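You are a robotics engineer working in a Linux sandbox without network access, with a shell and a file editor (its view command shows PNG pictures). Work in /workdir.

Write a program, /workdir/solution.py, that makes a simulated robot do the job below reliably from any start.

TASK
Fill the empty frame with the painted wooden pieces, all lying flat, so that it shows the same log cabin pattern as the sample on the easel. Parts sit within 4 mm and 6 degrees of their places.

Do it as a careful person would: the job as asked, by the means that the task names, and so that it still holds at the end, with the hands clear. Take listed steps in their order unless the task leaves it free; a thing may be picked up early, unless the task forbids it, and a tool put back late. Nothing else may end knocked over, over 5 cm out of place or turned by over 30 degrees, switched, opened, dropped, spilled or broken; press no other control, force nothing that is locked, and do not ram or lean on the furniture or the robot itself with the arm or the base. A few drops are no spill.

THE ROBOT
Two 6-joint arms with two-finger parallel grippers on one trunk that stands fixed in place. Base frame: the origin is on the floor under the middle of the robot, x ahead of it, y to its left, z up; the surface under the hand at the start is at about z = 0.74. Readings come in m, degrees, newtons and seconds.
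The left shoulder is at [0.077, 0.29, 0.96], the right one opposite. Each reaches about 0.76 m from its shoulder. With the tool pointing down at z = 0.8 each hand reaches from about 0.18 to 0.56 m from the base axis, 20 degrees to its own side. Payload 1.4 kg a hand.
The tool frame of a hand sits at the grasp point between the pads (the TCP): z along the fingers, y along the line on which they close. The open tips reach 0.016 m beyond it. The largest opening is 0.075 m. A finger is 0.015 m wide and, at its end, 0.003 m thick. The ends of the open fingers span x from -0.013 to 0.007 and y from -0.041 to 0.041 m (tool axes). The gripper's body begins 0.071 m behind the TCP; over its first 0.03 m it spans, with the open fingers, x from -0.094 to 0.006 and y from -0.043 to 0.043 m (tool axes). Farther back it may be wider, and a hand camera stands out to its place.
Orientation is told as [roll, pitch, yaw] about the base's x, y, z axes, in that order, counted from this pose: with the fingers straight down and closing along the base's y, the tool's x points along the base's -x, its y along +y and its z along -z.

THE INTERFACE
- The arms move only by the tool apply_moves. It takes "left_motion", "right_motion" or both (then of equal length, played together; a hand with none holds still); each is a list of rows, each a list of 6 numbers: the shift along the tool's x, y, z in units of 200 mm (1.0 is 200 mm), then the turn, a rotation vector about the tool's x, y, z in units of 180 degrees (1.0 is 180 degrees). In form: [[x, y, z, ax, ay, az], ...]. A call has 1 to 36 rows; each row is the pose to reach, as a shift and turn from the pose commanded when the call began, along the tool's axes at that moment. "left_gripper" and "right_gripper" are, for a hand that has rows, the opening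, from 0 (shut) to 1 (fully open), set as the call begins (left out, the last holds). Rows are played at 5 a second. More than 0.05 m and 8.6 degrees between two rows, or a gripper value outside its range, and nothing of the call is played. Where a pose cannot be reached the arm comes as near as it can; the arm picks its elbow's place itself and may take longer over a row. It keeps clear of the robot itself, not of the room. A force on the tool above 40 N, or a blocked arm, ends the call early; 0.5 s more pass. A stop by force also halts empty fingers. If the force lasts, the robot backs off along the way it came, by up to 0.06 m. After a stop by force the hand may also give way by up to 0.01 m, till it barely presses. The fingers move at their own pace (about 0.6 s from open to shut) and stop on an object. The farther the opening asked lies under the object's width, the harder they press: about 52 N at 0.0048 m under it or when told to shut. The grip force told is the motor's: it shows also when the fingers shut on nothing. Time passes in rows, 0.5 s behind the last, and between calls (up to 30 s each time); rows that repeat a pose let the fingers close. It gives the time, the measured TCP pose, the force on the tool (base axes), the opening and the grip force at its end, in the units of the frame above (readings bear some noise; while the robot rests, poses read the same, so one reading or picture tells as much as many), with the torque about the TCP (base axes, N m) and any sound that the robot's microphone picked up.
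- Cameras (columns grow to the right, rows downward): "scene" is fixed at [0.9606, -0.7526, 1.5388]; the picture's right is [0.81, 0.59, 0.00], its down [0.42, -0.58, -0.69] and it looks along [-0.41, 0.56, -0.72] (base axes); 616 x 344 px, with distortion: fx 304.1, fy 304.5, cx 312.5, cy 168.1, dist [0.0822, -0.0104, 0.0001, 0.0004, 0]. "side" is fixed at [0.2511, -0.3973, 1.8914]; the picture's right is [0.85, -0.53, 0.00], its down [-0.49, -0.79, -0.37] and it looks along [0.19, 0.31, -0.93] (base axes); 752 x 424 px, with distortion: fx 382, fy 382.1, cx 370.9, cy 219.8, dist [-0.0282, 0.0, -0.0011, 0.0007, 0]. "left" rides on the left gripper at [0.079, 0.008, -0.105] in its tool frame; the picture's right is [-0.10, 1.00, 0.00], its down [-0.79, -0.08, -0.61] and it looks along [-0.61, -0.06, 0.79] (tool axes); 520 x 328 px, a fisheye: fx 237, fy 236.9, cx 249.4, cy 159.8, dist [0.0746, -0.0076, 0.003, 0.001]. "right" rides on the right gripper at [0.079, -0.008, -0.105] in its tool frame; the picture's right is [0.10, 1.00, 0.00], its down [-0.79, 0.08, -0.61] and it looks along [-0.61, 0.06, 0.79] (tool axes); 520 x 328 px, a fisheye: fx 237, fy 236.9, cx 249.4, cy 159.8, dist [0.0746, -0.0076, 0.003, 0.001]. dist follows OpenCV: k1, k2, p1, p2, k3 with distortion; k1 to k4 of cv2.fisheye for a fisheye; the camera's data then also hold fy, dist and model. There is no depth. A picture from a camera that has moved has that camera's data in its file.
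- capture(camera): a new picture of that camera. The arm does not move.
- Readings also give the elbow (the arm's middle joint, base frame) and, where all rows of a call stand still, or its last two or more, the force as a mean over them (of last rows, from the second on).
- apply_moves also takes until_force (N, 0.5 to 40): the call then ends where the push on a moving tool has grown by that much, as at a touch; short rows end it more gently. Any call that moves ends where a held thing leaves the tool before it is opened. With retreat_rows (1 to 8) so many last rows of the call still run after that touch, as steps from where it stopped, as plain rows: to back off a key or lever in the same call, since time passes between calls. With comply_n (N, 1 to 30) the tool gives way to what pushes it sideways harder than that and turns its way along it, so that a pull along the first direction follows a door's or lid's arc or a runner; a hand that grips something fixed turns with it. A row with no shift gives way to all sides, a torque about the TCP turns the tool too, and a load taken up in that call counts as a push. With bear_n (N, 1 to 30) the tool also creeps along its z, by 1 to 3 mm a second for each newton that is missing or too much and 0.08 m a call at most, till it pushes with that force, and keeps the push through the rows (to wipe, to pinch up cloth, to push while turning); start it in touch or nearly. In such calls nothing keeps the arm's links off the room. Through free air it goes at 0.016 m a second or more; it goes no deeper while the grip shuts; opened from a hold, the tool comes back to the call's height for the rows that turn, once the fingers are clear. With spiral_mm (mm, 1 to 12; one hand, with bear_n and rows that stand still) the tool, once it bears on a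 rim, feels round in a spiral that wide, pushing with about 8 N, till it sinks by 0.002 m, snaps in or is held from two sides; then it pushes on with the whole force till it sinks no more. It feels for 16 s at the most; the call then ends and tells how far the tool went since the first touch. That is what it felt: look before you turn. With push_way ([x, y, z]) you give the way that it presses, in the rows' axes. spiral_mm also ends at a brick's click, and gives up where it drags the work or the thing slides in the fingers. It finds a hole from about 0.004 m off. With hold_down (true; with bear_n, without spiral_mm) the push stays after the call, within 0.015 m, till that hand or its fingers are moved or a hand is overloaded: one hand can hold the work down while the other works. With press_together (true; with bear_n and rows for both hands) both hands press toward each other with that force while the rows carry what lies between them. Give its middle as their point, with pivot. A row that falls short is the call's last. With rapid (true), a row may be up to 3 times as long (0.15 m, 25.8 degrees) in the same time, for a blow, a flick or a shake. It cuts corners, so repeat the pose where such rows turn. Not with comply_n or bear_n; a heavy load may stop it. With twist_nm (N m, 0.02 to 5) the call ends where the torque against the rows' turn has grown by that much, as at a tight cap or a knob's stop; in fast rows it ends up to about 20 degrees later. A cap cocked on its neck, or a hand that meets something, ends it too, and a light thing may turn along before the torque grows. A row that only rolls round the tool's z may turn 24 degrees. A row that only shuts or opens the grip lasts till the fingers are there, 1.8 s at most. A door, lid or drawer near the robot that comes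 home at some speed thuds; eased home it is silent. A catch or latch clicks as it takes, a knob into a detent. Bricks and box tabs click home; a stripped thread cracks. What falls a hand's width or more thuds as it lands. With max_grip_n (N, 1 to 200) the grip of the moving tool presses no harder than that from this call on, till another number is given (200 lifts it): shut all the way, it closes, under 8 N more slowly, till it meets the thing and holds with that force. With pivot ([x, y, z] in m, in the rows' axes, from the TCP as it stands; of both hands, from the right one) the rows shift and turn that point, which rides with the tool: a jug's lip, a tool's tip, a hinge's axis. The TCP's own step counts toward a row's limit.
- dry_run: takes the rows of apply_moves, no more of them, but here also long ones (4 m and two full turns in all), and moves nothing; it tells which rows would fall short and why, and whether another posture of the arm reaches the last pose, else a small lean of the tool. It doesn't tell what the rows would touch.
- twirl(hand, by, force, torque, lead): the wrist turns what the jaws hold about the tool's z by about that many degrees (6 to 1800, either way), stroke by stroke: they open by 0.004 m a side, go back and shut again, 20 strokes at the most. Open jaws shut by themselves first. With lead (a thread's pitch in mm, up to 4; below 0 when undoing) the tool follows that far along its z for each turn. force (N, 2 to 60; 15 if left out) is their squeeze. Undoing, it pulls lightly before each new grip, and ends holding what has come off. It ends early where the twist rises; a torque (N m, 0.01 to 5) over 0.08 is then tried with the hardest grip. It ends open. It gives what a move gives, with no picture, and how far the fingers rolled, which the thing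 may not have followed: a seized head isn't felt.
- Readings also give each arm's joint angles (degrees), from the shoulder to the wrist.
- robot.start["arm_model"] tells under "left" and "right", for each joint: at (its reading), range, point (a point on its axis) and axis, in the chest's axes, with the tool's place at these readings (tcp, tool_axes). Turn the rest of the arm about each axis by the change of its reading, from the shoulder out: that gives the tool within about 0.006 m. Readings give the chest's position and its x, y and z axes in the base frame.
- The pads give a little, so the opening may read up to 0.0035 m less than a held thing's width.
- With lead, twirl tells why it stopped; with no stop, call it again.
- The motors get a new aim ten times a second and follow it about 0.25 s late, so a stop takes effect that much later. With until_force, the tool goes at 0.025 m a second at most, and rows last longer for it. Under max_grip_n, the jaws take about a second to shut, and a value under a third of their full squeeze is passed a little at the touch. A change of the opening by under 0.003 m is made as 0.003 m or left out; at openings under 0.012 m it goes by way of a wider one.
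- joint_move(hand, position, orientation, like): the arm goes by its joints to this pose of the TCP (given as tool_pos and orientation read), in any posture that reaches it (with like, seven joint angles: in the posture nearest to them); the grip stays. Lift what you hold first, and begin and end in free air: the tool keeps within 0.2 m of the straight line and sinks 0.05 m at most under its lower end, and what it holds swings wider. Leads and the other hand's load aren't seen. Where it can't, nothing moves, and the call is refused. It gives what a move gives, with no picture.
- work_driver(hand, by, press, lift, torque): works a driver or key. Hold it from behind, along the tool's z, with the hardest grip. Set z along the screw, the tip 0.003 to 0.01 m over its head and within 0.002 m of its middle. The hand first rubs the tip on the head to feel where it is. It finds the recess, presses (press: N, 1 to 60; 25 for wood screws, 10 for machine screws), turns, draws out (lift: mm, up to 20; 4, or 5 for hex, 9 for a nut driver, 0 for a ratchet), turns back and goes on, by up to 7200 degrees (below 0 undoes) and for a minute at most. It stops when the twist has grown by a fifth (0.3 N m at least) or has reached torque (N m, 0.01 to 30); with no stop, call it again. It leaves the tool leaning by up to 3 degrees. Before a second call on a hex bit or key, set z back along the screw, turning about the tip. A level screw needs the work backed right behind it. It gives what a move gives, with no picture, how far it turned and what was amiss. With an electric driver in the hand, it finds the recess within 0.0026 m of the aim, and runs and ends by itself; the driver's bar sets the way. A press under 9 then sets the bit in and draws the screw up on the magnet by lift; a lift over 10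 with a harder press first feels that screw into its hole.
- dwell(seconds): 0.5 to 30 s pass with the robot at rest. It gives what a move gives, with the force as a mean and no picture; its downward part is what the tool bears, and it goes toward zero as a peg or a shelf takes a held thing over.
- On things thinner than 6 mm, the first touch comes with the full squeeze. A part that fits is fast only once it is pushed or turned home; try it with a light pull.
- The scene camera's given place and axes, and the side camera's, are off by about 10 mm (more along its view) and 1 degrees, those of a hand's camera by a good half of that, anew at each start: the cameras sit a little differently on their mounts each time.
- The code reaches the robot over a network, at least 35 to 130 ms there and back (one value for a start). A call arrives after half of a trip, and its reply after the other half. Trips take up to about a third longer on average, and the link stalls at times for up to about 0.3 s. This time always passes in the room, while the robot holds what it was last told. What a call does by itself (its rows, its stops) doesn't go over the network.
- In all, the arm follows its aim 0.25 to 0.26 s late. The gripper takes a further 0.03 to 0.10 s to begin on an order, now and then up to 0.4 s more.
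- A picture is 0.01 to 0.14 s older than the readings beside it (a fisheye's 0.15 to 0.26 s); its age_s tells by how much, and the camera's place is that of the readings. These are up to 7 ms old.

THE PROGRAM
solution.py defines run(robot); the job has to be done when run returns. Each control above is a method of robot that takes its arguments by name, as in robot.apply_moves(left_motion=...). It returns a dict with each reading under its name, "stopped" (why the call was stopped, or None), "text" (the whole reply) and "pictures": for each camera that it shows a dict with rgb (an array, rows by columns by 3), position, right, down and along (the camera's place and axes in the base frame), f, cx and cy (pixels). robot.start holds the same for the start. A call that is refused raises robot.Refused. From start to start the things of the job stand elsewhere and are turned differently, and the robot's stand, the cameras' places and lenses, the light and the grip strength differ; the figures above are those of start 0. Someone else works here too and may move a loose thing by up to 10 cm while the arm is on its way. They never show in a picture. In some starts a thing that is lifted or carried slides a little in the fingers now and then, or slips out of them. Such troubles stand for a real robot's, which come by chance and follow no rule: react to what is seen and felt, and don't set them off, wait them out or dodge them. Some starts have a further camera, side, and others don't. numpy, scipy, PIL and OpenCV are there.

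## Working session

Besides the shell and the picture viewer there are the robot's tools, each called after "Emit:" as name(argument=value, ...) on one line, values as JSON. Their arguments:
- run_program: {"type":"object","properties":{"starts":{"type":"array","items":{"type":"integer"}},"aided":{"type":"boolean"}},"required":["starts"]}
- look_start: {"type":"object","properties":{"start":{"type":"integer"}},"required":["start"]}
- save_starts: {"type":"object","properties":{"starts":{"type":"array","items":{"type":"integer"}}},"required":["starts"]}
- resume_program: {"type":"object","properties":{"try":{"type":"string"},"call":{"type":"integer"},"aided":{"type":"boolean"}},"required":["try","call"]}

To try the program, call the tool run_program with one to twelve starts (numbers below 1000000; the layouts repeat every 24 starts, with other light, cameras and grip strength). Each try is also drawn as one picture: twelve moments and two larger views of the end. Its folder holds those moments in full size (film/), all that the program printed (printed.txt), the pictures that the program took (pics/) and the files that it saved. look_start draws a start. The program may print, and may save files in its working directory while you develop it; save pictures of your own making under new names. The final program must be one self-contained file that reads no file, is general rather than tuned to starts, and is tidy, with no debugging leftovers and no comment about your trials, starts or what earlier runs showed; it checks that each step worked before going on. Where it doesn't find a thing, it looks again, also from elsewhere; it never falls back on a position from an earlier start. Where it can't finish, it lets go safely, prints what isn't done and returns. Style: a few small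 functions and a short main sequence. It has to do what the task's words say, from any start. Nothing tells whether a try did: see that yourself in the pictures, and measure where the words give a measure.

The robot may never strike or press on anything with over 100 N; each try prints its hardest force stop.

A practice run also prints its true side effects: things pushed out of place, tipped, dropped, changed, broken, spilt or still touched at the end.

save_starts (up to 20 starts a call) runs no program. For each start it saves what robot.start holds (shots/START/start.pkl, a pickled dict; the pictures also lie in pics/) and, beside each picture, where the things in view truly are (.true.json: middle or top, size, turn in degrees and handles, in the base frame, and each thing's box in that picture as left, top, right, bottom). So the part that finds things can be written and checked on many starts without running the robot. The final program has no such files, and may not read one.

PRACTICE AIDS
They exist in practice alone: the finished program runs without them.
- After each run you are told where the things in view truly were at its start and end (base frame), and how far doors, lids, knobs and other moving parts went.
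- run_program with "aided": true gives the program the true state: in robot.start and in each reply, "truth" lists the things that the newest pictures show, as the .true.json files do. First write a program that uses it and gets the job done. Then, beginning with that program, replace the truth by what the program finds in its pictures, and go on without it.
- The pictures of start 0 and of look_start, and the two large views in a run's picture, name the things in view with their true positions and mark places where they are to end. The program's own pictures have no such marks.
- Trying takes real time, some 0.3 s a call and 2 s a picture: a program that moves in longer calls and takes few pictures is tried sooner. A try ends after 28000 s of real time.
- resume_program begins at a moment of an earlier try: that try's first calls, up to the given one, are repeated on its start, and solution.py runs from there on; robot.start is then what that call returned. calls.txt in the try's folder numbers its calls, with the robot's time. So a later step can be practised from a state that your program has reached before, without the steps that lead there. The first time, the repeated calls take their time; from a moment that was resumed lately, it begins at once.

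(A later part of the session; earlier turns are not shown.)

```bash
cd /workdir && ls && wc -l src/*.py && cat build.sh && cat dev_tail.py
```

```text
D.pkl
S.pkl
a2.py
a3.py
a4.py
all_truth.txt
ba.pkl
blind.py
build.sh
cal0.py
cal1.py
cal2.py
cal3.py
cal4.py
cal_005_start0_right.pkl
cal_005_start24_right.pkl
cal_005_start48_right.pkl
cal_006_start0_left.pkl
cal_006_start0_right.pkl
cal_006_start24_left.pkl
cal_006_start24_right.pkl
dev_tail.py
dv.py
e1.py
e2.py
e3.py
easel.py
easels.pkl
ed.py
ev.sh
fr1.py
fr2.py
g1.py
g2.py
id.pkl
kin.py
layouts.pkl
lg.sh
lib_truth.py
m.py
m1.txt
m2.txt
mk.sh
mock.py
off.py
pics
plot.py
q1.py
q2.py
r1.txt
r2.txt
reach.py
rp.py
runs
rv.py
shots
solution.py
src
src_bak_ctx5
src_bak_ctx6
src_old1
start0
surv.py
t1.py
t10.py
t11.py
t12.py
t13.py
t14.py
t15.py
t16.py
t17.py
t2.py
t3.py
t4.py
t5.py
t6.py
t7.py
t8.py
t9.py
teal.py
tri.py
tri2.py
v
vis0.py
x1.py
x2.py
x3.py
x4.py
  126 src/a_base.py
  105 src/b_things.py
  120 src/c_view.py
  150 src/d_arm.py
  300 src/e_world.py
  220 src/f_survey.py
  244 src/g_plan.py
  378 src/h_act.py
 1643 total
#!/bin/bash
cd /workdir; cat src/[a-y]_*.py > solution.py; [ "$1" = final ] || cat dev_tail.py $1 >> solution.py; python -c "import ast;ast.parse(open('solution.py').read())"


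# ---- development hooks
import pickle, os, traceback
np.set_printoptions(precision=1, suppress=True, linewidth=200)
os.makedirs("dbg", exist_ok=True)
_N = {"look": 0, "calls": 0}
_LOG = open("log.txt", "w", buffering=1)
def say(*a): print(f"[c{_N['calls']} l{_N['look']}]", *a, file=_LOG)
def _snap(w):
    name = lambda p: None if p is None else "frame" if p is w.frame else p.side
    return dict(state=w.state.copy(), cov=w.cov.astype(np.float32), b=[(name(b.parent), b.known, getattr(b, "play", None)) for b in w.bodies],
                arms=[(a.q.copy(), a.q_seen.copy(), a.opening, a.balance, a.friction.copy(), a.sag.copy(), a.aim) for a in w.arms])
_absorb = World.absorb
def _absorb2(w, view, focus=None):
    if not getattr(w, "live", False): return _absorb(w, view)
    if _N["look"] > 380: raise RuntimeError("too many looks")
    _N["look"] += 1; before = _snap(w); t = time.process_time(); r = _absorb(w, view, focus)
    pickle.dump(dict(before=before, after=_snap(w), side=view.arm.side, q=view.q, opening=view.opening, png=cv2.imencode(".png", view.rgb)[1], lens=(view.focal, view.centre, view.lens),
                     seen=[b.seen for b in w.bodies], fit=[b.fit for b in w.bodies]), open(f"dbg/{_N['look']:03d}.pkl", "wb"))
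    h = held_by(w, view.arm); f = w.state[w.frame.index]
    say("  look", view.arm.side[0], "%.2fs" % (time.process_time() - t), "frame", w.frame.seen * 1, "%.2f" % w.frame.fit, f[:2] / MM, "%.1f" % (f[5] / DEG),
        *(("held", h.seen * 1, "%.2f" % h.fit, w.state[h.index[:3]] / MM, w.state[h.index[3:]] / DEG) if h else ()))
    return r
World.absorb = _absorb2
_check = World.check_length
def _check2(w, view, piece):
    _check(w, view, piece)
    if not piece.seen: say("note swap", piece)
World.check_length = _check2
_make_map = make_map
def make_map(w, views):
    ok = _make_map(w, views); w.live = True
    pickle.dump(dict(sample=w.sample, table=w.table.astype(np.float16), mounts=[a.given_mount for a in w.arms], snap=_snap(w),
                     views=[(v.arm.side, v.q, v.opening, cv2.imencode(".png", v.rgb)[1], (v.focal, v.centre, v.lens)) for v in views]), open("dbg/map.pkl", "wb"))
    say("map: missing", [str(p) for p in w.bodies[1:] if not p.known]); return ok
_glide = Arm.glide
def _glide2(a, pose, *k, **kw):
    p0 = a.tool()[1]; _N["target"] = a.joints(*pose), kw.get("free", False); r = _glide(a, pose, *k, **kw); R, p = a.tool(); _N["target"] = None
    say("    glide", (pose[1] - p0) / MM, "miss", (p - pose[1]) / MM, Rotation.from_matrix(R @ pose[0].T).as_rotvec() / DEG, "dq", np.round((a.q - a.joints(*pose)) / DEG, 2).tolist(), "" if r else "STOPPED")
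    return r
Arm.glide = _glide2
_play = Arm.play; _G = open("glides.pkl", "wb")
def _play2(a, aims, *k):
    q0, a0 = a.q.copy(), a.aim.copy(); r = _play(a, aims, *k); t = _N.get("target")
    pickle.dump((a.side, q0, a0, np.array(aims), a.q.copy(), t, a.opening, r), _G); _G.flush(); return r
Arm.play = _play2
def _trace(name):
    f = globals()[name]
    def g(w, *a, **k):
        if name == "find" and a[0].known: return True
        ps = [x for x in a if isinstance(x, Body)]; ar = [x.side for x in a if isinstance(x, Arm)]
        say(name, *ar, *map(str, ps), *(["tilt %.0f roll %.0f along %.0f" % (np.arcsin(a[2][0][0, 2]) / DEG, np.arcsin(a[2][0][1, 2]) / DEG, a[2][1][0] / MM)] if name == "pick" else ["short %.0f" % (a[3] / MM)] if name == "seat" else [a[1][0].side, "in" if a[0].parent else "out", "lean %.0f" % (np.arccos(-a[1][1][0][2, 2]) / DEG), w.pose(w.frame)[0].T @ a[1][2] / MM] if name == "push" else []))
        r = f(w, *a, **k)
        say(" ->", name, [str(x) for x in r] if name == "audit" else bool(r) if name == "inspect" else r, *(("gaps", (gaps_of(w, ps[0])[0] / MM).ravel(), "roll %.1f fit %.2f" % (w.state[ps[0].index[3]] / DEG, ps[0].fit)) if ps and ps[0].parent is w.frame else ()))
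        return r
    globals()[name] = g
for _n in TRACE if "TRACE" in globals() else ("pick", "rest", "seat", "push", "lay", "find", "inspect", "examine", "audit", "find_frame_again"):
    if _n in globals(): _trace(_n)
class _Counted:
    def __init__(s, r): s._r = r
    def __getattr__(s, n):
        f = getattr(s._r, n)
        if n in ("start", "Refused"): return f
        def g(**k):
            _N["calls"] += 1; r = f(**k); _N["t"] = r.get("time_s", _N.get("t"))
            if r.get("stopped"): say("STOP", r["stopped"])
            odd = {x: r[x] for x in r if not x.startswith(("left_", "right_", "chest", "time_s")) and x not in ("stopped", "text", "pictures")}
            if odd: say("    odd", odd)
            if n == "apply_moves" and any(x.endswith("gripper") and k[x] == 0 for x in k): say("    shut", [r[h + "_gripper_width"] for h in ("left", "right")])
            return r
        return g
_run = run
def run(robot):
    try: _run(_Counted(robot))
    except Exception: say(traceback.format_exc()); print(traceback.format_exc()[-600:])
    say("end t", _N.get("t"), "cpu %.0f" % time.process_time())
```

```bash
cd /workdir && cat src/a_base.py src/b_things.py src/c_view.py
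```

```text
"""Lay the painted pieces into the frame as a log cabin pattern.

The hand cameras calibrate the arms and keep track of the frame and the pieces.
The frame is filled from its far left corner: each piece is held by its upper
half, slid against its neighbours, let go, checked and corrected if need be.
"""
import time

import cv2
import numpy as np
from scipy.optimize import linear_sum_assignment
from scipy.spatial.transform import Rotation

MM, DEG = 0.001, np.pi / 180
X, Y, Z = np.eye(3)

# ---------------------------------------------------------------- geometry

DOWN = np.diag([-1.0, 1.0, -1.0])
UPPER_ARM, FOREARM, ELBOW_BEND, WRIST, SHOULDER = 0.264, 0.2522, 0.24016, 0.0744, 0.02
WRIST_TO_TCP = np.array([0.044, 0.0, 0.1659])
JOINT_LOW = np.array([-100, -80, 32, -84, -84, -114]) * DEG
JOINT_HIGH = np.array([100, 114, 150, 84, 84, 114]) * DEG


def rot(axis, angle):
    """Rotation matrices about one coordinate axis."""
    angle = np.asarray(angle, float)
    i, j = (axis + 1) % 3, (axis + 2) % 3
    R = np.zeros(angle.shape + (3, 3))
    R[..., axis, axis] = 1
    R[..., i, i] = R[..., j, j] = np.cos(angle)
    R[..., j, i] = np.sin(angle)
    R[..., i, j] = -R[..., j, i]
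    return R


def euler(angles):
    return rot(2, angles[..., 2]) @ rot(1, angles[..., 1]) @ rot(0, angles[..., 0])


def angles_of(R):
    return Rotation.from_matrix(R).as_euler("xyz")


def apply(R, v):
    return np.einsum("...ij,...j->...i", R, v)


def unapply(R, v):
    return np.einsum("...ji,...j->...i", R, v)


def chain(*poses):
    """Compose poses, each a pair of axes and position told in the axes of the one before."""
    R, p = poses[0]
    for turn, shift in poses[1:]:
        R, p = R @ turn, p + apply(R, shift)
    return R, p


def invert(pose):
    return np.swapaxes(pose[0], -1, -2), -unapply(*pose)


def shifted(pose, shift):
    return pose[0], pose[1] + shift


def norm(v):
    return np.sqrt((v * v).sum(-1))


def box_distance(points, half):
    """Distance of points from a box about the origin; negative inside it."""
    gaps = abs(points) - half
    return norm(np.maximum(gaps, 0)) + np.minimum(gaps.max(-1), 0)


def carried(poses, points):
    """Points given in the axes of a pose, for each of the poses."""
    return poses[1][..., None, :] + points @ np.swapaxes(poses[0], -1, -2)


def pick_of(poses, index):
    return poses[0][index], poses[1][index]


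def wrap(angle, period=2 * np.pi):
    return (angle + period / 2) % period - period / 2


def grid(*axes):
    """All combinations of the given values, one to a row."""
    return np.stack(np.meshgrid(*axes, indexing="ij"), -1).reshape(-1, len(axes)).astype(float)


def forward(q):
    """Tool pose of an ideal arm, seen from its base."""
    upper = q[..., 1]
    fore = upper + q[..., 2] - ELBOW_BEND
    pitch = upper + q[..., 2] + q[..., 3]
    out = SHOULDER + UPPER_ARM * np.sin(upper) + FOREARM * np.sin(fore) + WRIST * np.sin(pitch)
    up = UPPER_ARM * np.cos(upper) + FOREARM * np.cos(fore) + WRIST * np.cos(pitch)
    R = rot(2, q[..., 0]) @ rot(1, pitch) @ rot(0, q[..., 4]) @ rot(2, q[..., 5])
    wrist = np.stack([out * np.cos(q[..., 0]), out * np.sin(q[..., 0]), up], -1)
    return R, wrist + R @ WRIST_TO_TCP


def inverse(R, p, straightest=1.0):
    """Joint angles of an ideal arm; out of reach, its elbow is as straight as allowed."""
    wrist = p - R @ WRIST_TO_TCP
    swing = np.arctan2(wrist[..., 1], wrist[..., 0])
    M = rot(2, -swing) @ R
    pitch = np.arctan2(M[..., 0, 2], M[..., 2, 2]) % (2 * np.pi)
    out = norm(wrist[..., :2]) - SHOULDER - WRIST * np.sin(pitch)
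    up = wrist[..., 2] - WRIST * np.cos(pitch)
    cosine = (out**2 + up**2 - UPPER_ARM**2 - FOREARM**2) / (2 * UPPER_ARM * FOREARM)
    bend = np.arccos(np.clip(cosine, -1, straightest))
    upper = np.arctan2(out, up) - np.arctan2(FOREARM * np.sin(bend), UPPER_ARM + FOREARM * np.cos(bend))
    elbow = bend + ELBOW_BEND
    lean = -np.arcsin(np.clip(M[..., 1, 2], -1, 1))
    roll = np.arctan2(M[..., 1, 0], M[..., 1, 1])
    return np.stack([swing, upper, elbow, pitch - upper - elbow, lean, roll], -1)


# ---------------------------------------------------------------- the things

TABLE = 0.74
STRIP = 18 * MM
FRAME_OUT, FRAME_IN, FRAME_HEIGHT, FRAME_FLOOR = 103 * MM, 91 * MM, 14 * MM, 6 * MM
FLOOR = FRAME_FLOOR - FRAME_HEIGHT / 2
COLOURS = ["red", "white", "green", "yellow", "blue", "pink", "purple", "cream", "teal"]
RED, WHITE, CREAM, DARK, OTHER, HIDDEN = 0, 1, 7, 9, 10, 11
SIGNS = grid(*[[-1, 1]] * 3)


def face_edges(half, offset=0.0):
    """Samples along the edges of a box: point, along, outward, face normal, (share, room, depth)."""
    rows = []
    for face, side, along in [(0, 1, 2), (0, 2, 1), (1, 0, 2), (1, 2, 0), (2, 0, 1), (2, 1, 0)]:
        count = max(3, round(half[along] / (4.5 * MM)))
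        for up, out in grid([-1, 1], [-1, 1]):
            normal, outward, tangent = up * np.eye(3)[face], out * np.eye(3)[side], np.eye(3)[along]
            for step in (2 * np.arange(count) + 1) / count - 1:
                point = offset + (normal + outward + step * tangent) * half
                rows.append([point, tangent, outward, normal, [count**-0.5, min(half[side], 6 * MM), 2 * half[face]]])
    return np.array(rows)


class Body:
    """A rigid thing whose pose is tracked in the room, in the frame or in a hand."""

    def __init__(self, colour, size, slot=None):
        self.colour, self.half, self.slot = colour, np.array(size) / 2, slot
        self.paint = WHITE if colour == CREAM else colour
        self.parent, self.known, self.seen, self.play = None, False, False, None
        self.fit, self.shown, self.proof = 0.0, 0.0, 0.1
        self.flips = rot(2, np.arange(0, 360, 90 if size[0] == size[1] else 180) * DEG)
        self.boxes = [(np.zeros(3), self.half)]
        self.edges = face_edges(self.half)

    def __str__(self):
        return f"{COLOURS[self.colour]} piece of {2 * self.half[0] / MM:.0f} mm"


def make_frame():
    frame = Body(DARK, [2 * FRAME_OUT, 2 * FRAME_OUT, FRAME_HEIGHT])
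    middle, thick = (FRAME_OUT + FRAME_IN) / 2, (FRAME_OUT - FRAME_IN) / 2
    frame.boxes = [(side * middle * axis, frame.half - (FRAME_OUT - thick) * axis)
                   for axis in (X, Y) for side in (-1, 1)]
    inner = face_edges(np.array([FRAME_IN, FRAME_IN, FRAME_HEIGHT / 2]))
    inner = inner[inner[:, 3, 2] > 0]
    inner[:, 2] *= -1
    inner[:, 4, 2] -= FRAME_FLOOR
    frame.edges = np.concatenate([frame.edges, inner])
    return frame


def make_pieces():
    """The log cabin: strips wind clockwise round the square; x is the sample's top, y its left."""
    pieces = [Body(RED, [2 * STRIP, 2 * STRIP, STRIP], (np.zeros(2), 0))]
    low, high = np.full(2, -STRIP), np.full(2, STRIP)
    for n in range(16):
        across, side = [(0, 1), (1, -1), (0, -1), (1, 1)][n % 4]
        centre, rim = (low + high) / 2, high if side > 0 else low
        centre[across] = rim[across] + side * STRIP / 2
        pieces.append(Body(1 + n // 2, [(high - low)[1 - across], STRIP, STRIP], (centre, 1 - across)))
        rim[across] += side * STRIP
    return pieces


def slot_half(piece):
    return piece.half[[piece.slot[1], 1 - piece.slot[1]]]


def outline(piece):
    """Points along the piece's two lower edges."""
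    return grid(np.linspace(-1, 1, 13), [-1, 1], [-1]) * piece.half


# Sections of a finger from its tip up: z, x of its back and front, y of its inner and outer face.
FINGER = np.array([[16, -5, 4, 0, 3], [8, -13, 7, 0, 4], [-11, -31, 7, 0, 7], [-52, -68, 7, 2, 22], [-66, -75, 7, 3, 24]]) * MM
PALM = np.array([-43, 0, -103]) * MM, np.array([52, 45, 33]) * MM
CAMERA_BOX = np.array([88, 0, -122]) * MM, np.array([12, 22, 13]) * MM
STAND = np.array([0.03, 0, 0.82]), np.array([0.14, 0.43, 0.04])


def finger_sections(opening):
    """Corners of both fingers in tool axes, by finger, section and corner."""
    return np.array([[[[x, side * (opening / 2 + y), z] for x in (back, front) for y in (inner, outer)]
                      for z, back, front, inner, outer in FINGER] for side in (-1, 1)])


def wireframe(corners, steps):
    """Points on all lines between the given corners."""
    share = np.linspace(0, 1, steps)[:, None, None]
    first, second = np.triu_indices(len(corners), 1)
    return (corners[first] * share + corners[second] * (1 - share)).reshape(-1, 3)


def finger_points(opening):
    return np.concatenate([np.linspace(finger[n], finger[n + 1], steps, endpoint=False).reshape(-1, 3)
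                           for finger in finger_sections(opening) for n, steps in enumerate((3, 6, 5))])


def body_points():
    lattice = grid(*[np.linspace(-1, 1, 4)] * 3)
    return np.concatenate([centre + lattice[abs(lattice).max(1) == 1] * half for centre, half in (PALM, CAMERA_BOX)])


# ---------------------------------------------------------------- pictures

HUES = {"red": (-12, 10), "green": (84, 156), "teal": (164, 204), "blue": (208, 242),
        "purple": (248, 290), "pink": (292, 346), "yellow": (40, 72)}


class View:
    """One fisheye picture from a hand, with the arm's readings at that moment."""

    def __init__(self, picture, arm):
        self.arm, self.q, self.opening = arm, arm.joints_in(picture), arm.opening
        self.rgb = np.ascontiguousarray(picture["rgb"], np.uint8)
        self.size = np.array(self.rgb.shape[1::-1])
        self.focal = np.array([picture["f"], picture["fy"]])
        self.centre = np.array([picture["cx"], picture["cy"]])
        self.lens = np.r_[picture["dist"][::-1], 1]
        self.labels = None

    def pixels(self, points):
        """Where points given in camera axes appear."""
        off_axis = norm(points[..., :2]) + 1e-12
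        angle = np.minimum(np.arctan2(off_axis, points[..., 2]), 1.5)
        scale = angle * np.polyval(self.lens, angle**2) / off_axis
        return points[..., :2] * scale[..., None] * self.focal + self.centre

    def project(self, points):
        R, p = self.arm.camera(self.q)
        return self.pixels((points - p) @ R)

    def on_plane(self, pixels, height, error=None):
        """Where the rays through these pixels meet a level plane."""
        flat = (pixels - self.centre) / self.focal
        angle = radius = norm(flat) + 1e-12
        for _ in range(5):
            angle = radius / np.polyval(self.lens, angle**2)
        R, p = self.arm.camera(self.q, error)
        rays = np.c_[flat * (np.sin(angle) / radius)[:, None], np.cos(angle)] @ np.swapaxes(R, -1, -2)
        return p[..., None, :] + rays * (height - p[..., None, 2:]) / np.minimum(rays[..., 2:], -1e-3)

    def hide(self, labels, corners, rim=1):
        """Mark as hidden what the convex body with these corners covers."""
        pixels = self.project(wireframe(corners, 7))
        pixels = pixels[norm(pixels - self.centre) < 1.55 * self.focal[0]]
        if len(pixels):
            hull = cv2.convexHull(pixels.round().astype(np.int32))
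            cv2.fillConvexPoly(labels, hull, HIDDEN)
            cv2.polylines(labels, [hull], True, HIDDEN, rim)

    def label(self):
        """Sort the pixels by paint; those covered by the hand count as hidden."""
        smooth = cv2.GaussianBlur(self.rgb.astype(np.float32), (0, 0), 0.7)
        hue, saturation, value = cv2.split(cv2.cvtColor(smooth * self.arm.balance, cv2.COLOR_RGB2HSV))
        tone = {name: (hue - low) % 360 < high - low for name, (low, high) in HUES.items()}
        tone["white"] = tone["cream"] = (value > 0.8) & (saturation < np.interp(hue, [25, 35, 48, 72, 85], [0.1, 0.2, 0.3, 0.3, 0.1]))
        tone["pink"] &= (saturation > 0.12) & (saturation < 0.62) & (value > 0.6)
        for name, least in (("red", 0.65), ("yellow", 0.4), ("green", 0.3), ("teal", 0.38), ("blue", 0.45), ("purple", 0.35)):
            tone[name] &= (saturation > least) & (value > 0.12)
        dark = (value < 0.7) & ((hue < 22) | (hue > 180) | (saturation < 0.3))
        self.labels = np.select([tone[name] for name in COLOURS] + [dark], list(range(10)), OTHER).astype(np.uint8)
        R, p = self.arm.tool(self.q)
        parts = [finger[i:i + 2].reshape(-1, 3) for finger in finger_sections(self.opening) for i in range(4)]
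        for corners in parts + [PALM[0] + SIGNS * (PALM[1] + 4 * MM)]:
            self.hide(self.labels, p + corners @ R.T, 6)
        rows, columns = np.indices(self.labels.shape)
        self.labels[np.hypot(columns - self.centre[0], rows - self.centre[1]) > 1.16 * self.focal[0]] = HIDDEN
        self.labels[:2] = self.labels[-2:] = self.labels[:, :2] = self.labels[:, -2:] = HIDDEN

    def at(self, pixels, image=None):
        index = np.clip(pixels + 0.5, 0, self.size - 1).astype(int)
        return (self.labels if image is None else image)[index[..., 1], index[..., 0]]

    def patches(self, paint, labels=None):
        """The pixels of every patch of this paint that is wholly in sight."""
        near_hidden = cv2.dilate(np.uint8(self.labels == HIDDEN), np.ones((3, 3))) > 0
        count, patches, stats, _ = cv2.connectedComponentsWithStats(np.uint8((self.labels if labels is None else labels) == paint))
        return [np.argwhere(patches == n)[:, ::-1] for n in range(1, count)
                if stats[n, 4] > 80 and not near_hidden[patches == n].any()]

    def find_edges(self, pixels, inner, normal, reach):
        """Search across each expected edge for the step that leaves the face's colour."""
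        image, taps = self.rgb.astype(np.float32), np.array([[-1], [0], [1]])
        tangent = (normal[:, ::-1] * [1, -1])[:, None, None]

        def sample(centres):
            spots = (centres[:, :, None] + taps * tangent).reshape(len(pixels), -1, 2).astype(np.float32)
            return cv2.remap(image, spots, None, cv2.INTER_LINEAR).reshape(len(pixels), -1, 3, 3).mean(2)

        steps = np.arange(-reach - 2, reach + 2.1, 0.5)
        profile = sample(pixels[:, None] + steps[:, None] * normal[:, None])
        slope = norm(profile[:, 5:-3] - profile[:, 3:-5])
        jump = norm(profile[:, 7:-1] - profile[:, 1:-7])
        foreign = norm(profile[:, 1:-7] - sample(inner[:, None]))
        score = (slope * np.exp(-(foreign / (0.5 * jump + 5)) ** 2))[:, 1:-1]
        score *= (slope[:, 1:-1] >= slope[:, 2:]) & (slope[:, 1:-1] >= slope[:, :-2])
        best, rows = score.argmax(1), np.arange(len(pixels))
        before, peak, after = (slope[rows, best + k] for k in range(3))
        shift = steps[best + 5] + 0.25 * np.clip((before - after) / (before - 2 * peak + after - 1e-6), -1, 1)
        return pixels + shift[:, None] * normal, score[rows, best]


def fingertip_pixels(views):
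    """The open fingers are the part of the picture that never shows the table's colour."""
    warmth = [cv2.GaussianBlur(view.rgb[..., 0].astype(np.float32) - view.rgb[..., 2], (0, 0), 0.7) for view in views]
    warmth = np.percentile(warmth, 80, axis=0)
    grey = np.uint8(warmth < 0.4 * np.percentile(warmth[:100], 80))
    patches = cv2.connectedComponents(grey)[1]
    hand = np.argwhere(patches == patches[-15, patches.shape[1] // 2])[:, ::-1]
    R, p = views[0].arm.mount()
    tips = []
    for expected in views[0].pixels((fingertips(views[0].opening) - p) @ R):
        finger = hand[abs(hand[:, 0] - expected[0]) < 55]
        top = finger[:, 1].min()
        tips.append([finger[finger[:, 1] <= top + 2, 0].mean(), top])
    return np.array(tips)


def fingertips(opening):
    return np.array([[FINGER[0, 2], side * (opening / 2 + 1.2 * MM), FINGER[0, 0]] for side in (-1, 1)])
```

```bash
cd /workdir && cat src/d_arm.py src/e_world.py
```

```text
# ---------------------------------------------------------------- the arms

# What may be wrong with an arm's readings: lasting and passing joint offsets,
# shift and turn of its base, shift and turn of its camera.
ARM_DOUBT = np.r_[[3 * DEG] * 6, [0.1 * DEG] * 6, [8 * MM] * 3, [1 * DEG] * 3, [5 * MM] * 3, [0.7 * DEG] * 3]
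WIDEST = 75 * MM


def camera_of(picture):
    axes = np.array([picture[key] for key in ("right", "down", "along")]).T
    return Rotation.from_matrix(axes).as_matrix(), np.array(picture["position"])


class Arm:
    """Moves one arm to true poses, allowing for its reading errors and joint friction."""

    def __init__(self, robot, side, error):
        self.robot, self.side, self.error = robot, side, error
        self.mirror = 1 if side == "right" else -1
        self.base = np.array([0.06, -0.3 * self.mirror, 0.96])
        self.friction = np.array([0.3, 0.9, 0.52, 0.26, 0.46, 0.48]) * DEG
        self.sag = np.array([0.0, 0.1, 0.05, 0.0, 0.0, 0.0]) * DEG
        self.balance = np.ones(3, np.float32)
        self.read(robot.start)
        self.aim, self.q_seen, self.parked, self.failures = self.q, self.q, True, []
        (R, p), (axes, place) = forward(self.q), camera_of(robot.start["pictures"][side])
        self.given_mount = R.T @ axes, R.T @ (place - self.base - p)

    def joints_in(self, picture):
        """The joint readings at the moment of a picture."""
        axes, place = camera_of(picture)
        R = axes @ self.given_mount[0].T
        return inverse(R, place - R @ self.given_mount[1] - self.base)

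    def read(self, reply):
        R = euler(np.array(reply[self.side + "_orientation"]) * DEG) @ DOWN
        self.q = inverse(R, reply[self.side + "_tool_pos"] - self.base)
        self.opening = reply[self.side + "_gripper_width"]

    def tool(self, q=None, error=None):
        """True pose of the tool at these joint readings."""
        q, error = self.q if q is None else q, self.error if error is None else error
        R, p = forward(q + error[..., :6] + error[..., 6:12])
        base_turn = euler(error[..., 15:18])
        return base_turn @ R, self.base + error[..., 12:15] + apply(base_turn, p)

    def mount(self, error=None):
        error = self.error if error is None else error
        return euler(error[..., 21:24]) @ self.given_mount[0], self.given_mount[1] + error[..., 18:21]

    def camera(self, q, error=None):
        (R, p), (turn, shift) = self.tool(q, error), self.mount(error)
        return R @ turn, p + apply(R, shift)

    def joints(self, R, p):
        """Joint readings at which the tool truly has this pose."""
        base_turn = euler(self.error[15:18])
        q = inverse(base_turn.T @ R, (p - self.base - self.error[12:15]) @ base_turn, np.cos(17 * DEG))
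        return q - self.error[:6] - self.error[6:12]

    def leeway(self, q):
        """How far these joint angles are from their limits, and from bringing the hand too near the stand."""
        palm = carried(shifted(forward(q), self.base - STAND[0]), PALM[0] + SIGNS * PALM[1])
        q = q + min(self.error[2] + self.error[8], 0) * np.eye(6)[2]
        return np.minimum(np.minimum(q - JOINT_LOW, JOINT_HIGH - q).min(-1), (box_distance(palm, STAND[1]).min(-1) - 0.02) / 0.1)

    def stretch(self, q):
        """From 0 for a bent arm to 1 for one so straight that it sways."""
        return np.clip((52 * DEG - q[..., 2]) / (20 * DEG), 0, 1)

    def fail(self, pose):
        """Note a pose at which something went wrong, so that the next try is a different one."""
        self.failures.append(self.joints(*pose))

    def station(self, bearing, radius, height, tilt, lean, turn):
        """Joint angles for a pose given from the arm's base, mirrored for the left arm."""
        bearing, lean, turn = np.array([bearing, lean, turn]) * self.mirror * DEG
        R = rot(2, bearing) @ rot(1, -tilt * DEG) @ rot(0, lean) @ rot(2, turn) @ DOWN
        return inverse(R, rot(2, bearing) @ [radius, 0, height - self.base[2]])

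    def order(self, control, **arguments):
        """Give the robot an order and take its readings; tells whether it was carried out to the end."""
        try:
            reply = control(**arguments)
        except self.robot.Refused as refusal:
            print("The", self.side, "arm refused a move:", refusal)
            return False
        self.read(reply)
        return not reply["stopped"]

    def jump(self, q):
        """Go by the joints through free air; this also fixes the commanded pose."""
        R, p = forward(q)
        done = self.order(self.robot.joint_move, hand=self.side, position=(p + self.base).tolist(),
                          orientation=(angles_of(R @ DOWN) / DEG).tolist())
        self.aim = q if done else self.q

    def play(self, aims, opening=None):
        """Command these joint angles in turn; tells whether the arm got through."""
        path = [self.aim]
        for aim in aims:
            R, p = forward(np.linspace(path[-1], aim, 11))
            turns = Rotation.from_matrix(R[:-1].transpose(0, 2, 1) @ R[1:]).magnitude()
            steps = 10 * max(norm(np.diff(p, axis=0)).max() / 0.046, turns.max() / (7.8 * DEG))
            path.extend(np.linspace(path[-1], aim, int(steps) + 2)[1:])
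        grip = {} if opening is None else {self.side + "_gripper": float(np.clip(opening / WIDEST, 0, 1))}
        for first in range(1, len(path), 36):
            part = np.array(path[first:first + 36])
            turn, shift = chain(invert(forward(self.aim)), forward(part))
            rows = np.c_[shift / 0.2, Rotation.from_matrix(turn).as_rotvec() / np.pi]
            done = self.order(self.robot.apply_moves, **{self.side + "_motion": rows.tolist()}, **grip)
            self.aim = part[-1]
            if not done or abs(self.q - self.aim).max() > (6 + 5 * self.stretch(self.aim)) * DEG:
                self.jump(np.clip(self.joints(*shifted(self.tool(), 0.015 * Z)), JOINT_LOW, JOINT_HIGH))
                return False
        return True

    def glide(self, pose, opening=None, speed=0.08, free=False):
        """Move straight to a true pose, leading each joint by its friction, which is learnt from moves in free air."""
        R, p = self.tool()
        turn = Rotation.from_matrix(R.T @ pose[0]).as_rotvec()
        stretch = self.stretch(self.joints(*pose))
        count = 3 + int(5 * max(norm(pose[1] - p) / speed, norm(turn) / (20 * DEG)) + 8 * stretch)
        share = np.sin(np.linspace(0, np.pi / 2, count + 1))[:, None]
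        q = self.joints(R @ Rotation.from_rotvec(share * turn).as_matrix(), p + share * (pose[1] - p))
        way = np.tanh(np.diff(q, axis=0) / np.diff(share, axis=0) / (0.1 * DEG))
        aims = q[1:] + self.friction * way - self.sag
        done = self.play([*aims] + [aims[-1]] * int(1 + 5 * stretch), opening)
        if done and free:
            miss = np.clip(self.q - q[-1], -0.4 * DEG, 0.4 * DEG) * (abs(q[-1] - q[0]) > 0.5 * DEG)
            self.friction -= 0.08 * miss * way[-1]
            self.sag += 0.08 * miss
        return done

    def reach(self, pose, opening=None):
        """Glide to a pose, again if it is missed by much; tells whether the tool got there."""
        for attempt, within in enumerate(np.array([2.8, 3.3, 5]) * MM):
            if not self.glide(pose, opening, free=attempt == 0):
                break
            if norm(pose[1] - self.tool()[1]) < within:
                return True
        return False

    def rise(self, height, opening=None):
        return self.glide(shifted(self.tool(), height * Z), opening)

    def grip(self, opening):
        self.play([self.q - self.sag] * 3, opening)


# ---------------------------------------------------------------- tracking

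# How far a body may be from its estimate: x, y, z, roll, pitch and yaw.
LYING = np.array([4 * MM, 4 * MM, 0.1 * MM, 0.1 * DEG, 0.1 * DEG, 4 * DEG])
LOOSE = np.array([3 * MM, 3 * MM, 4 * MM, 8 * DEG, 4 * DEG, 3 * DEG])
HELD = np.array([3 * MM, 0.3 * MM, 1.5 * MM, 0.5 * DEG, 2 * DEG, 0.3 * DEG])
SWELL = 0.1
SLIDES = np.array([-4, 4, -8, 8, -12, 12]) * MM


def best_of(score, mean, spread, rng, count=120, rounds=4):
    """Maximise a score by drawing ever closer round the best guesses."""
    for _ in range(rounds):
        guesses = mean + spread * rng.normal(size=(count, len(mean)))
        guesses[0] = mean
        scores = score(guesses)
        best = guesses[np.argsort(-scores, kind="stable")[:8]]
        mean, spread = best[0], 0.3 * spread + 0.7 * best.std(0)
    return mean, scores.max()


class World:
    """Kalman filter over the arms' errors and the poses of the frame and the pieces."""

    def __init__(self, robot):
        self.robot, self.rng = robot, np.random.default_rng(0)
        self.frame, self.pieces = make_frame(), make_pieces()
        self.bodies = [self.frame] + self.pieces
        self.state = np.zeros(48 + 6 * len(self.bodies))
        self.cov = np.diag(np.r_[ARM_DOUBT, ARM_DOUBT, np.tile(LYING, len(self.bodies))] ** 2)
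        self.arms = [Arm(robot, side, self.state[n:n + 24]) for side, n in (("right", 0), ("left", 24))]
        for n, arm in enumerate(self.arms):
            arm.index = 24 * n + np.arange(24)
        for n, body in enumerate(self.bodies):
            body.number, body.index = n, 48 + 6 * n + np.arange(6)
        self.edges = np.concatenate([body.edges for body in self.bodies])
        self.owner = np.concatenate([[body.number] * len(body.edges) for body in self.bodies])
        self.easel, self.sample, self.table, self.eye, self.focus = [], None, None, Z, None

    def origin(self, parent, state=None):
        """The axes that a body's pose is told in."""
        state = self.state if state is None else state
        if parent is None:
            return np.eye(3), np.zeros(3)
        if parent is self.frame:
            return self.pose(parent, state)
        R, p = parent.tool(error=state[..., parent.index])
        return R @ DOWN, p

    def local(self, body, state=None):
        state = self.state if state is None else state
        return euler(state[..., body.index[3:]]), state[..., body.index[:3]]

    def pose(self, body, state=None):
        return chain(self.origin(body.parent, state), self.local(body, state))

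    def put(self, body, pose, doubt, parent=None):
        """Start tracking a body afresh from this pose."""
        R, p = chain(invert(self.origin(parent)), pose)
        body.parent, body.known, body.play = parent, True, doubt
        self.state[body.index] = np.r_[p, angles_of(R)]
        self.cov[body.index] = self.cov[:, body.index] = 0
        self.stir(body, doubt)

    def stir(self, body, doubt):
        self.cov[body.index, body.index] += doubt**2

    def lose(self, piece):
        """Forget where a piece is, but for a hint where to look."""
        self.put(piece, self.pose(piece), LOOSE)
        piece.known = False

    def flatten(self, piece):
        """Take a piece that is nearly flat on the table, or on the frame's floor, to be quite flat."""
        off = self.state[piece.index[2:5]] - [(FLOOR if piece.parent else TABLE) + STRIP / 2, 0, 0]
        if 0.6 * off[0] + abs(off[1:]) @ piece.half[1::-1] < 3.5 * MM:
            jacobian = np.eye(len(self.state))[piece.index[2:5]]
            self.cov = self.correct(self.state.copy(), self.cov, jacobian, -off, LYING[2:5] ** -2)
            piece.play = LYING
        return piece.play is LYING

    def seated(self):
        return [piece for piece in self.pieces if piece.parent is self.frame]

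    def riders(self, body):
        """The pieces that go wherever this body goes."""
        return [piece for piece in self.pieces if piece.parent is body and piece is not self.focus]

    def boxes(self, without=()):
        """Axes, centre and half size of every box that the known things consist of."""
        loose = [(R, p + R @ centre, half) for body in self.bodies if body.known and body not in without
                 for R, p in [self.pose(body)] for centre, half in body.boxes]
        return [(np.eye(3), *STAND)] + self.easel + loose

    def clearance(self, points, margins=0.0, boxes=None):
        """For each set of points, its least distance from the boxes."""
        least = np.full(points.shape[:-2], 1.0)
        middle = points.mean(-2)
        span = norm(points - middle[..., None, :]).max(-1)
        for R, centre, half in boxes:
            near = norm(middle - centre) < span + norm(half) + 0.04
            gaps = box_distance((points[near] - centre) @ R, half) - margins
            least[near] = np.minimum(least[near], gaps.min(-1))
        return least

    def covered(self, points, eye):
        """Which points lie behind something, seen from the eye."""
        R, centre, half = map(np.array, zip(*self.boxes()))
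        start = unapply(R, eye - centre)
        way = np.einsum("bji,mj->mbi", R, points - eye) + 1e-12
        near, far = (-np.sign(way) * half - start) / way, (np.sign(way) * half - start) / way
        return ((near.max(-1) < np.minimum(far.min(-1), 1 - 1 * MM / norm(way))) & (far.min(-1) > 0)).any(1)

    def match(self, view, body, poses, labels):
        """How well each pose explains the paint in the picture."""
        eye_R, eye = view.arm.camera(view.q)
        R, p = chain(self.origin(body.parent), (euler(poses[:, 3:]), poses[:, :3]))
        local_eye = unapply(R, eye - p)
        point, _, outward, normal, extra = body.edges[body.edges[:, 3, 2] > 0].transpose(1, 0, 2)
        side_shown = local_eye @ outward.T > (point * outward).sum(1)
        outside = point + 3 * MM * outward - 2 * body.half * normal * side_shown[..., None]
        inside, paint = point - 3 * MM * outward, np.full(len(point), body.paint)
        share = extra[:, 0] / extra[:, 0].sum()
        counts = share * ((point * outward).sum(1) > 0)
        if body is self.frame:
            for piece in self.riders(body):
                marks = chain(self.local(piece), (np.eye(3), (np.linspace(-0.8, 0.8, 6)[:, None] * X + Z) * piece.half))[1]
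                inside, paint, share = np.r_[inside, marks], np.r_[paint, [piece.paint] * 6], np.r_[share, [0.02] * 6]
        within, beyond = (view.at(view.pixels((points - local_eye[:, None]) @ (R.transpose(0, 2, 1) @ eye_R)), labels)
                          for points in (inside, outside))
        shown = (within != HIDDEN) @ share
        return 2 * (within == paint) @ share - shown - (beyond == body.paint) @ counts

    def labels_without(self, view, pieces):
        """The picture's labels with the sample and these pieces painted out."""
        labels = view.labels.copy()
        for R, p, half in self.easel[:1] + [(*self.pose(piece), piece.half) for piece in pieces]:
            view.hide(labels, p + SIGNS * half @ R.T)
        return labels

    def guess(self, view, body, mean, spread):
        """The pose near this one that best explains the paint."""
        labels = self.labels_without(view, [piece for piece in self.pieces if piece is not body and piece.known
                                            and (piece.paint == body.paint or piece.parent is view.arm)])
        return best_of(lambda poses: self.match(view, body, poses, labels)
                       - 0.02 * norm((poses - mean) / spread), mean, spread, self.rng)

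    def edge_pixels(self, view, states, rows, points):
        eye_R, eye = view.arm.camera(view.q, states[:, view.arm.index])
        pixels = np.zeros((len(states), len(rows), 2))
        for number in np.unique(self.owner[rows]):
            R, p = self.pose(self.bodies[number], states)
            mine = self.owner[rows] == number
            pixels[:, mine] = view.pixels((points[mine] @ R.transpose(0, 2, 1) + (p - eye)[:, None]) @ eye_R)
        return pixels

    def edges_in_sight(self, view, bodies):
        """Edge samples of these bodies that the camera sees, and whether it sees the face beyond them, too."""
        rows, creased, eye = [np.zeros(0, int)], [np.zeros(0, bool)], view.arm.camera(view.q)[1]
        for body in bodies:
            R, p = self.pose(body)
            point, _, outward, normal, extra = body.edges.transpose(1, 0, 2)
            rim, inner, below = (p + (point - step) @ R.T for step in (0, outward * extra[:, 1:2], 0.6 * normal * extra[:, 2:]))
            good = (((eye - rim) * (normal @ R.T)).sum(1) > 0) & (view.at(view.project(rim)) != HIDDEN)
            good &= view.at(view.project(inner)) != HIDDEN
            good[good] = ~self.covered(inner[good], eye) & ~self.covered(rim[good], eye)
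            rows.append(np.flatnonzero(self.owner == body.number)[good])
            creased.append(~self.covered(below[good], eye))
        return np.concatenate(rows), np.concatenate(creased)

    def correct(self, prior, cov, jacobian, residual, weight):
        """One Gauss-Newton step of the filter; gives the covariance that results."""
        weighted = jacobian.T * weight
        cov = np.linalg.solve(np.eye(len(prior)) + cov @ (weighted @ jacobian), cov)
        self.state[:] = prior + cov @ (weighted @ (residual + jacobian @ (self.state - prior)))
        return (cov + cov.T) / 2

    def align(self, view, bodies, prior, cov, reaches):
        """Fit the state to the edges in the picture; gives its covariance and notes how well each body fits."""
        (rows, creased), result = self.edges_in_sight(view, bodies), cov
        point, tangent, outward, facing, extra = self.edges[rows].transpose(1, 0, 2)
        moves = np.zeros((37, len(prior)))
        moves[1 + np.arange(30), np.r_[view.arm.index, self.frame.index]] = 1e-6
        moves[31:, self.pieces[0].index[0]:] = 1e-6 * np.tile(np.eye(6), len(self.pieces))
        clear = agree = np.zeros(len(rows), bool)
        for reach in reaches if len(rows) else ():
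            pixels = self.edge_pixels(view, self.state + moves, rows, point)
            inner, below, ahead = (self.edge_pixels(view, self.state[None], rows, point - step)[0]
                                   for step in (outward * extra[:, 1:2], facing * extra[:, 2:], -1e-4 * tangent))
            normal = (ahead - pixels[0])[:, ::-1] * [1, -1]
            normal /= norm(normal)[:, None]
            room = ((pixels[0] - inner) * normal).sum(1)
            normal *= np.where(room < 0, -1, 1)[:, None]
            found, strength = view.find_edges(pixels[0], inner, normal, reach)
            slopes = ((pixels[1:] - pixels[0]) * normal).sum(2).T / 1e-6
            jacobian = np.zeros((len(rows), len(prior)))
            jacobian[np.arange(len(rows))[:, None], 48 + 6 * self.owner[rows, None] + np.arange(6)] = slopes[:, 30:]
            jacobian[:, np.r_[view.arm.index, self.frame.index]] = slopes[:, :30]
            offset, start = ((found - pixels[0]) * normal).sum(1) + SWELL, self.state.copy()
            # Where only a sliver of the next face shows, the edge found may be that face's far one.
            sliver = ((below - pixels[0]) * normal).sum(1) * creased
            offset -= sliver * ((0 < sliver) & (sliver < 7) & (offset > sliver / 2))
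            clear, residual = abs(room) > 1.8, offset
            for _ in range(2):
                weight = 3 * clear * extra[:, 0] * np.clip(strength / 20 - 0.1, 0, 1) / (1 + (residual / (0.3 * reach)) ** 2)
                result = self.correct(prior, cov, jacobian, residual, weight)
                residual = offset - jacobian @ (self.state - start)
            agree = np.clip(strength / 8 - 0.3, 0, 1) * (abs(residual) < 1)
        for body in bodies:
            share = extra[:, 0] * clear * np.isin(self.owner[rows], [part.number for part in [body] + self.riders(body)])
            body.shown, body.fit = share.sum(), share @ agree / (share.sum() + 1)
        return result

    def align_alone(self, view, bodies, reaches=(7, 5, 3, 2)):
        """Fit each of these bodies by itself, leaving all else as it is."""
        doubt = np.zeros(len(self.state))
        for body in bodies:
            doubt[body.index] = body.play**2
        self.align(view, bodies + [piece for body in bodies for piece in self.riders(body)], self.state.copy(), np.diag(doubt), reaches)

    def moved_along(self, body, shifts):
        """A body's pose, shifted along its length by each of these."""
        pose = self.state[body.index]
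        return [pose + np.r_[euler(pose[3:]) @ X * shift, 0, 0, 0] for shift in shifts]

    def try_poses(self, view, body, trials, margin):
        """Fit a body from each of these poses, and keep the best if it beats the present one by the margin."""
        best = body.fit + margin, body.fit, body.shown, self.state[body.index]
        for trial in trials:
            self.state[body.index] = trial
            self.align_alone(view, [body], (4, 3, 2))
            if body.fit > best[0]:
                best = body.fit, body.fit, body.shown, self.state[body.index]
        _, body.fit, body.shown, self.state[body.index] = best

    def recover(self, view, body, mean):
        """Try a pose found by the paint, and poses that take one edge for its neighbour."""
        pose = self.state[body.index]
        guess, score = self.guess(view, body, mean, 2 * body.play)
        slides = self.moved_along(body, SLIDES) if body is self.focus else []
        self.try_poses(view, body, [guess] * int(score > 0.3) + slides, 0.08)
        if body is self.frame and body.shown > 18 and len(self.riders(body)) < 2:
            steps = euler(pose[3:]) @ body.flips @ X * (FRAME_OUT - FRAME_IN)
            self.try_poses(view, body, pose + np.c_[steps, 0 * steps], max(0.08, 0.78 - body.fit))
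        self.stir(body, abs(self.state[body.index] - pose))

    def check_length(self, view, piece):
        """Weigh a loose piece against the other one of its colour; they swap places if that one keeps fitting better."""
        twin = next((other for other in self.pieces if other.colour == piece.colour and other is not piece), None)
        if twin is None or twin.parent or piece.parent:
            return
        before = self.state[twin.index], twin.known, twin.play
        piece.known, twin.known, twin.play, twin.fit = False, True, piece.play, 0.0
        self.try_poses(view, twin, self.moved_along(piece, [-STRIP / 2, STRIP / 2]), 0)
        instead = self.pose(twin), twin.play
        piece.known, self.state[twin.index], twin.known, twin.play = True, *before
        piece.proof = min(piece.proof + piece.fit - twin.fit, 0.25)
        if piece.proof < -0.1:
            self.put(piece, self.pose(twin), LYING)
            piece.known, piece.seen, piece.proof, twin.proof = twin.known, False, 0.05, 0.05
            self.put(twin, *instead)

    def in_range(self, view, body):
        way = view.arm.camera(view.q)[1] - self.pose(body)[1]
        return body.known and norm(way) < 0.5 and way[2] > 0.35 * norm(way)

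    def absorb(self, view, focus=None):
        """Bring the filter up to date with one picture, taking special care over one piece."""
        arm, self.focus = view.arm, focus
        passing, keep = arm.index[6:12], np.exp(-abs(view.q - arm.q_seen) / (15 * DEG))
        self.state[passing] *= keep
        self.cov[passing] *= keep[:, None]
        self.cov[:, passing] *= keep
        self.cov[passing, passing] += (1 - keep**2) * ARM_DOUBT[6:12] ** 2
        arm.q_seen, prior, self.eye = view.q, self.state.copy(), arm.camera(view.q)[1]
        view.label()
        for body in self.bodies:
            body.shown = body.fit = 0.0
        for group in ([self.frame], self.pieces):
            group = [body for body in group if self.in_range(view, body)]
            self.align_alone(view, group)
            for body in group:
                if body.shown > 4 and body.fit < (0.85 if body is focus else 0.8 if body is self.frame else 0.65):
                    self.recover(view, body, prior[body.index])
        for body in self.bodies:
            body.seen = body.shown > 4 and body.fit > 0.45
            if not body.seen:
                self.state[body.index] = prior[body.index]
        seen = [body for body in self.bodies if body.seen]
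        alone, fits = self.state.copy(), [body.fit for body in seen]
        cov = self.align(view, seen, prior, self.cov, (3, 3, 2))
        moved = [body for body, fit in zip(seen, fits) if body.fit < 0.7 * fit and fit > 0.65]
        if moved:
            for body in moved:
                self.stir(body, abs(alone - prior)[body.index] + 0.3 * body.play)
            self.state[:] = alone
            cov = self.align(view, seen, prior, self.cov, (3, 3, 2))
        self.cov = cov
```

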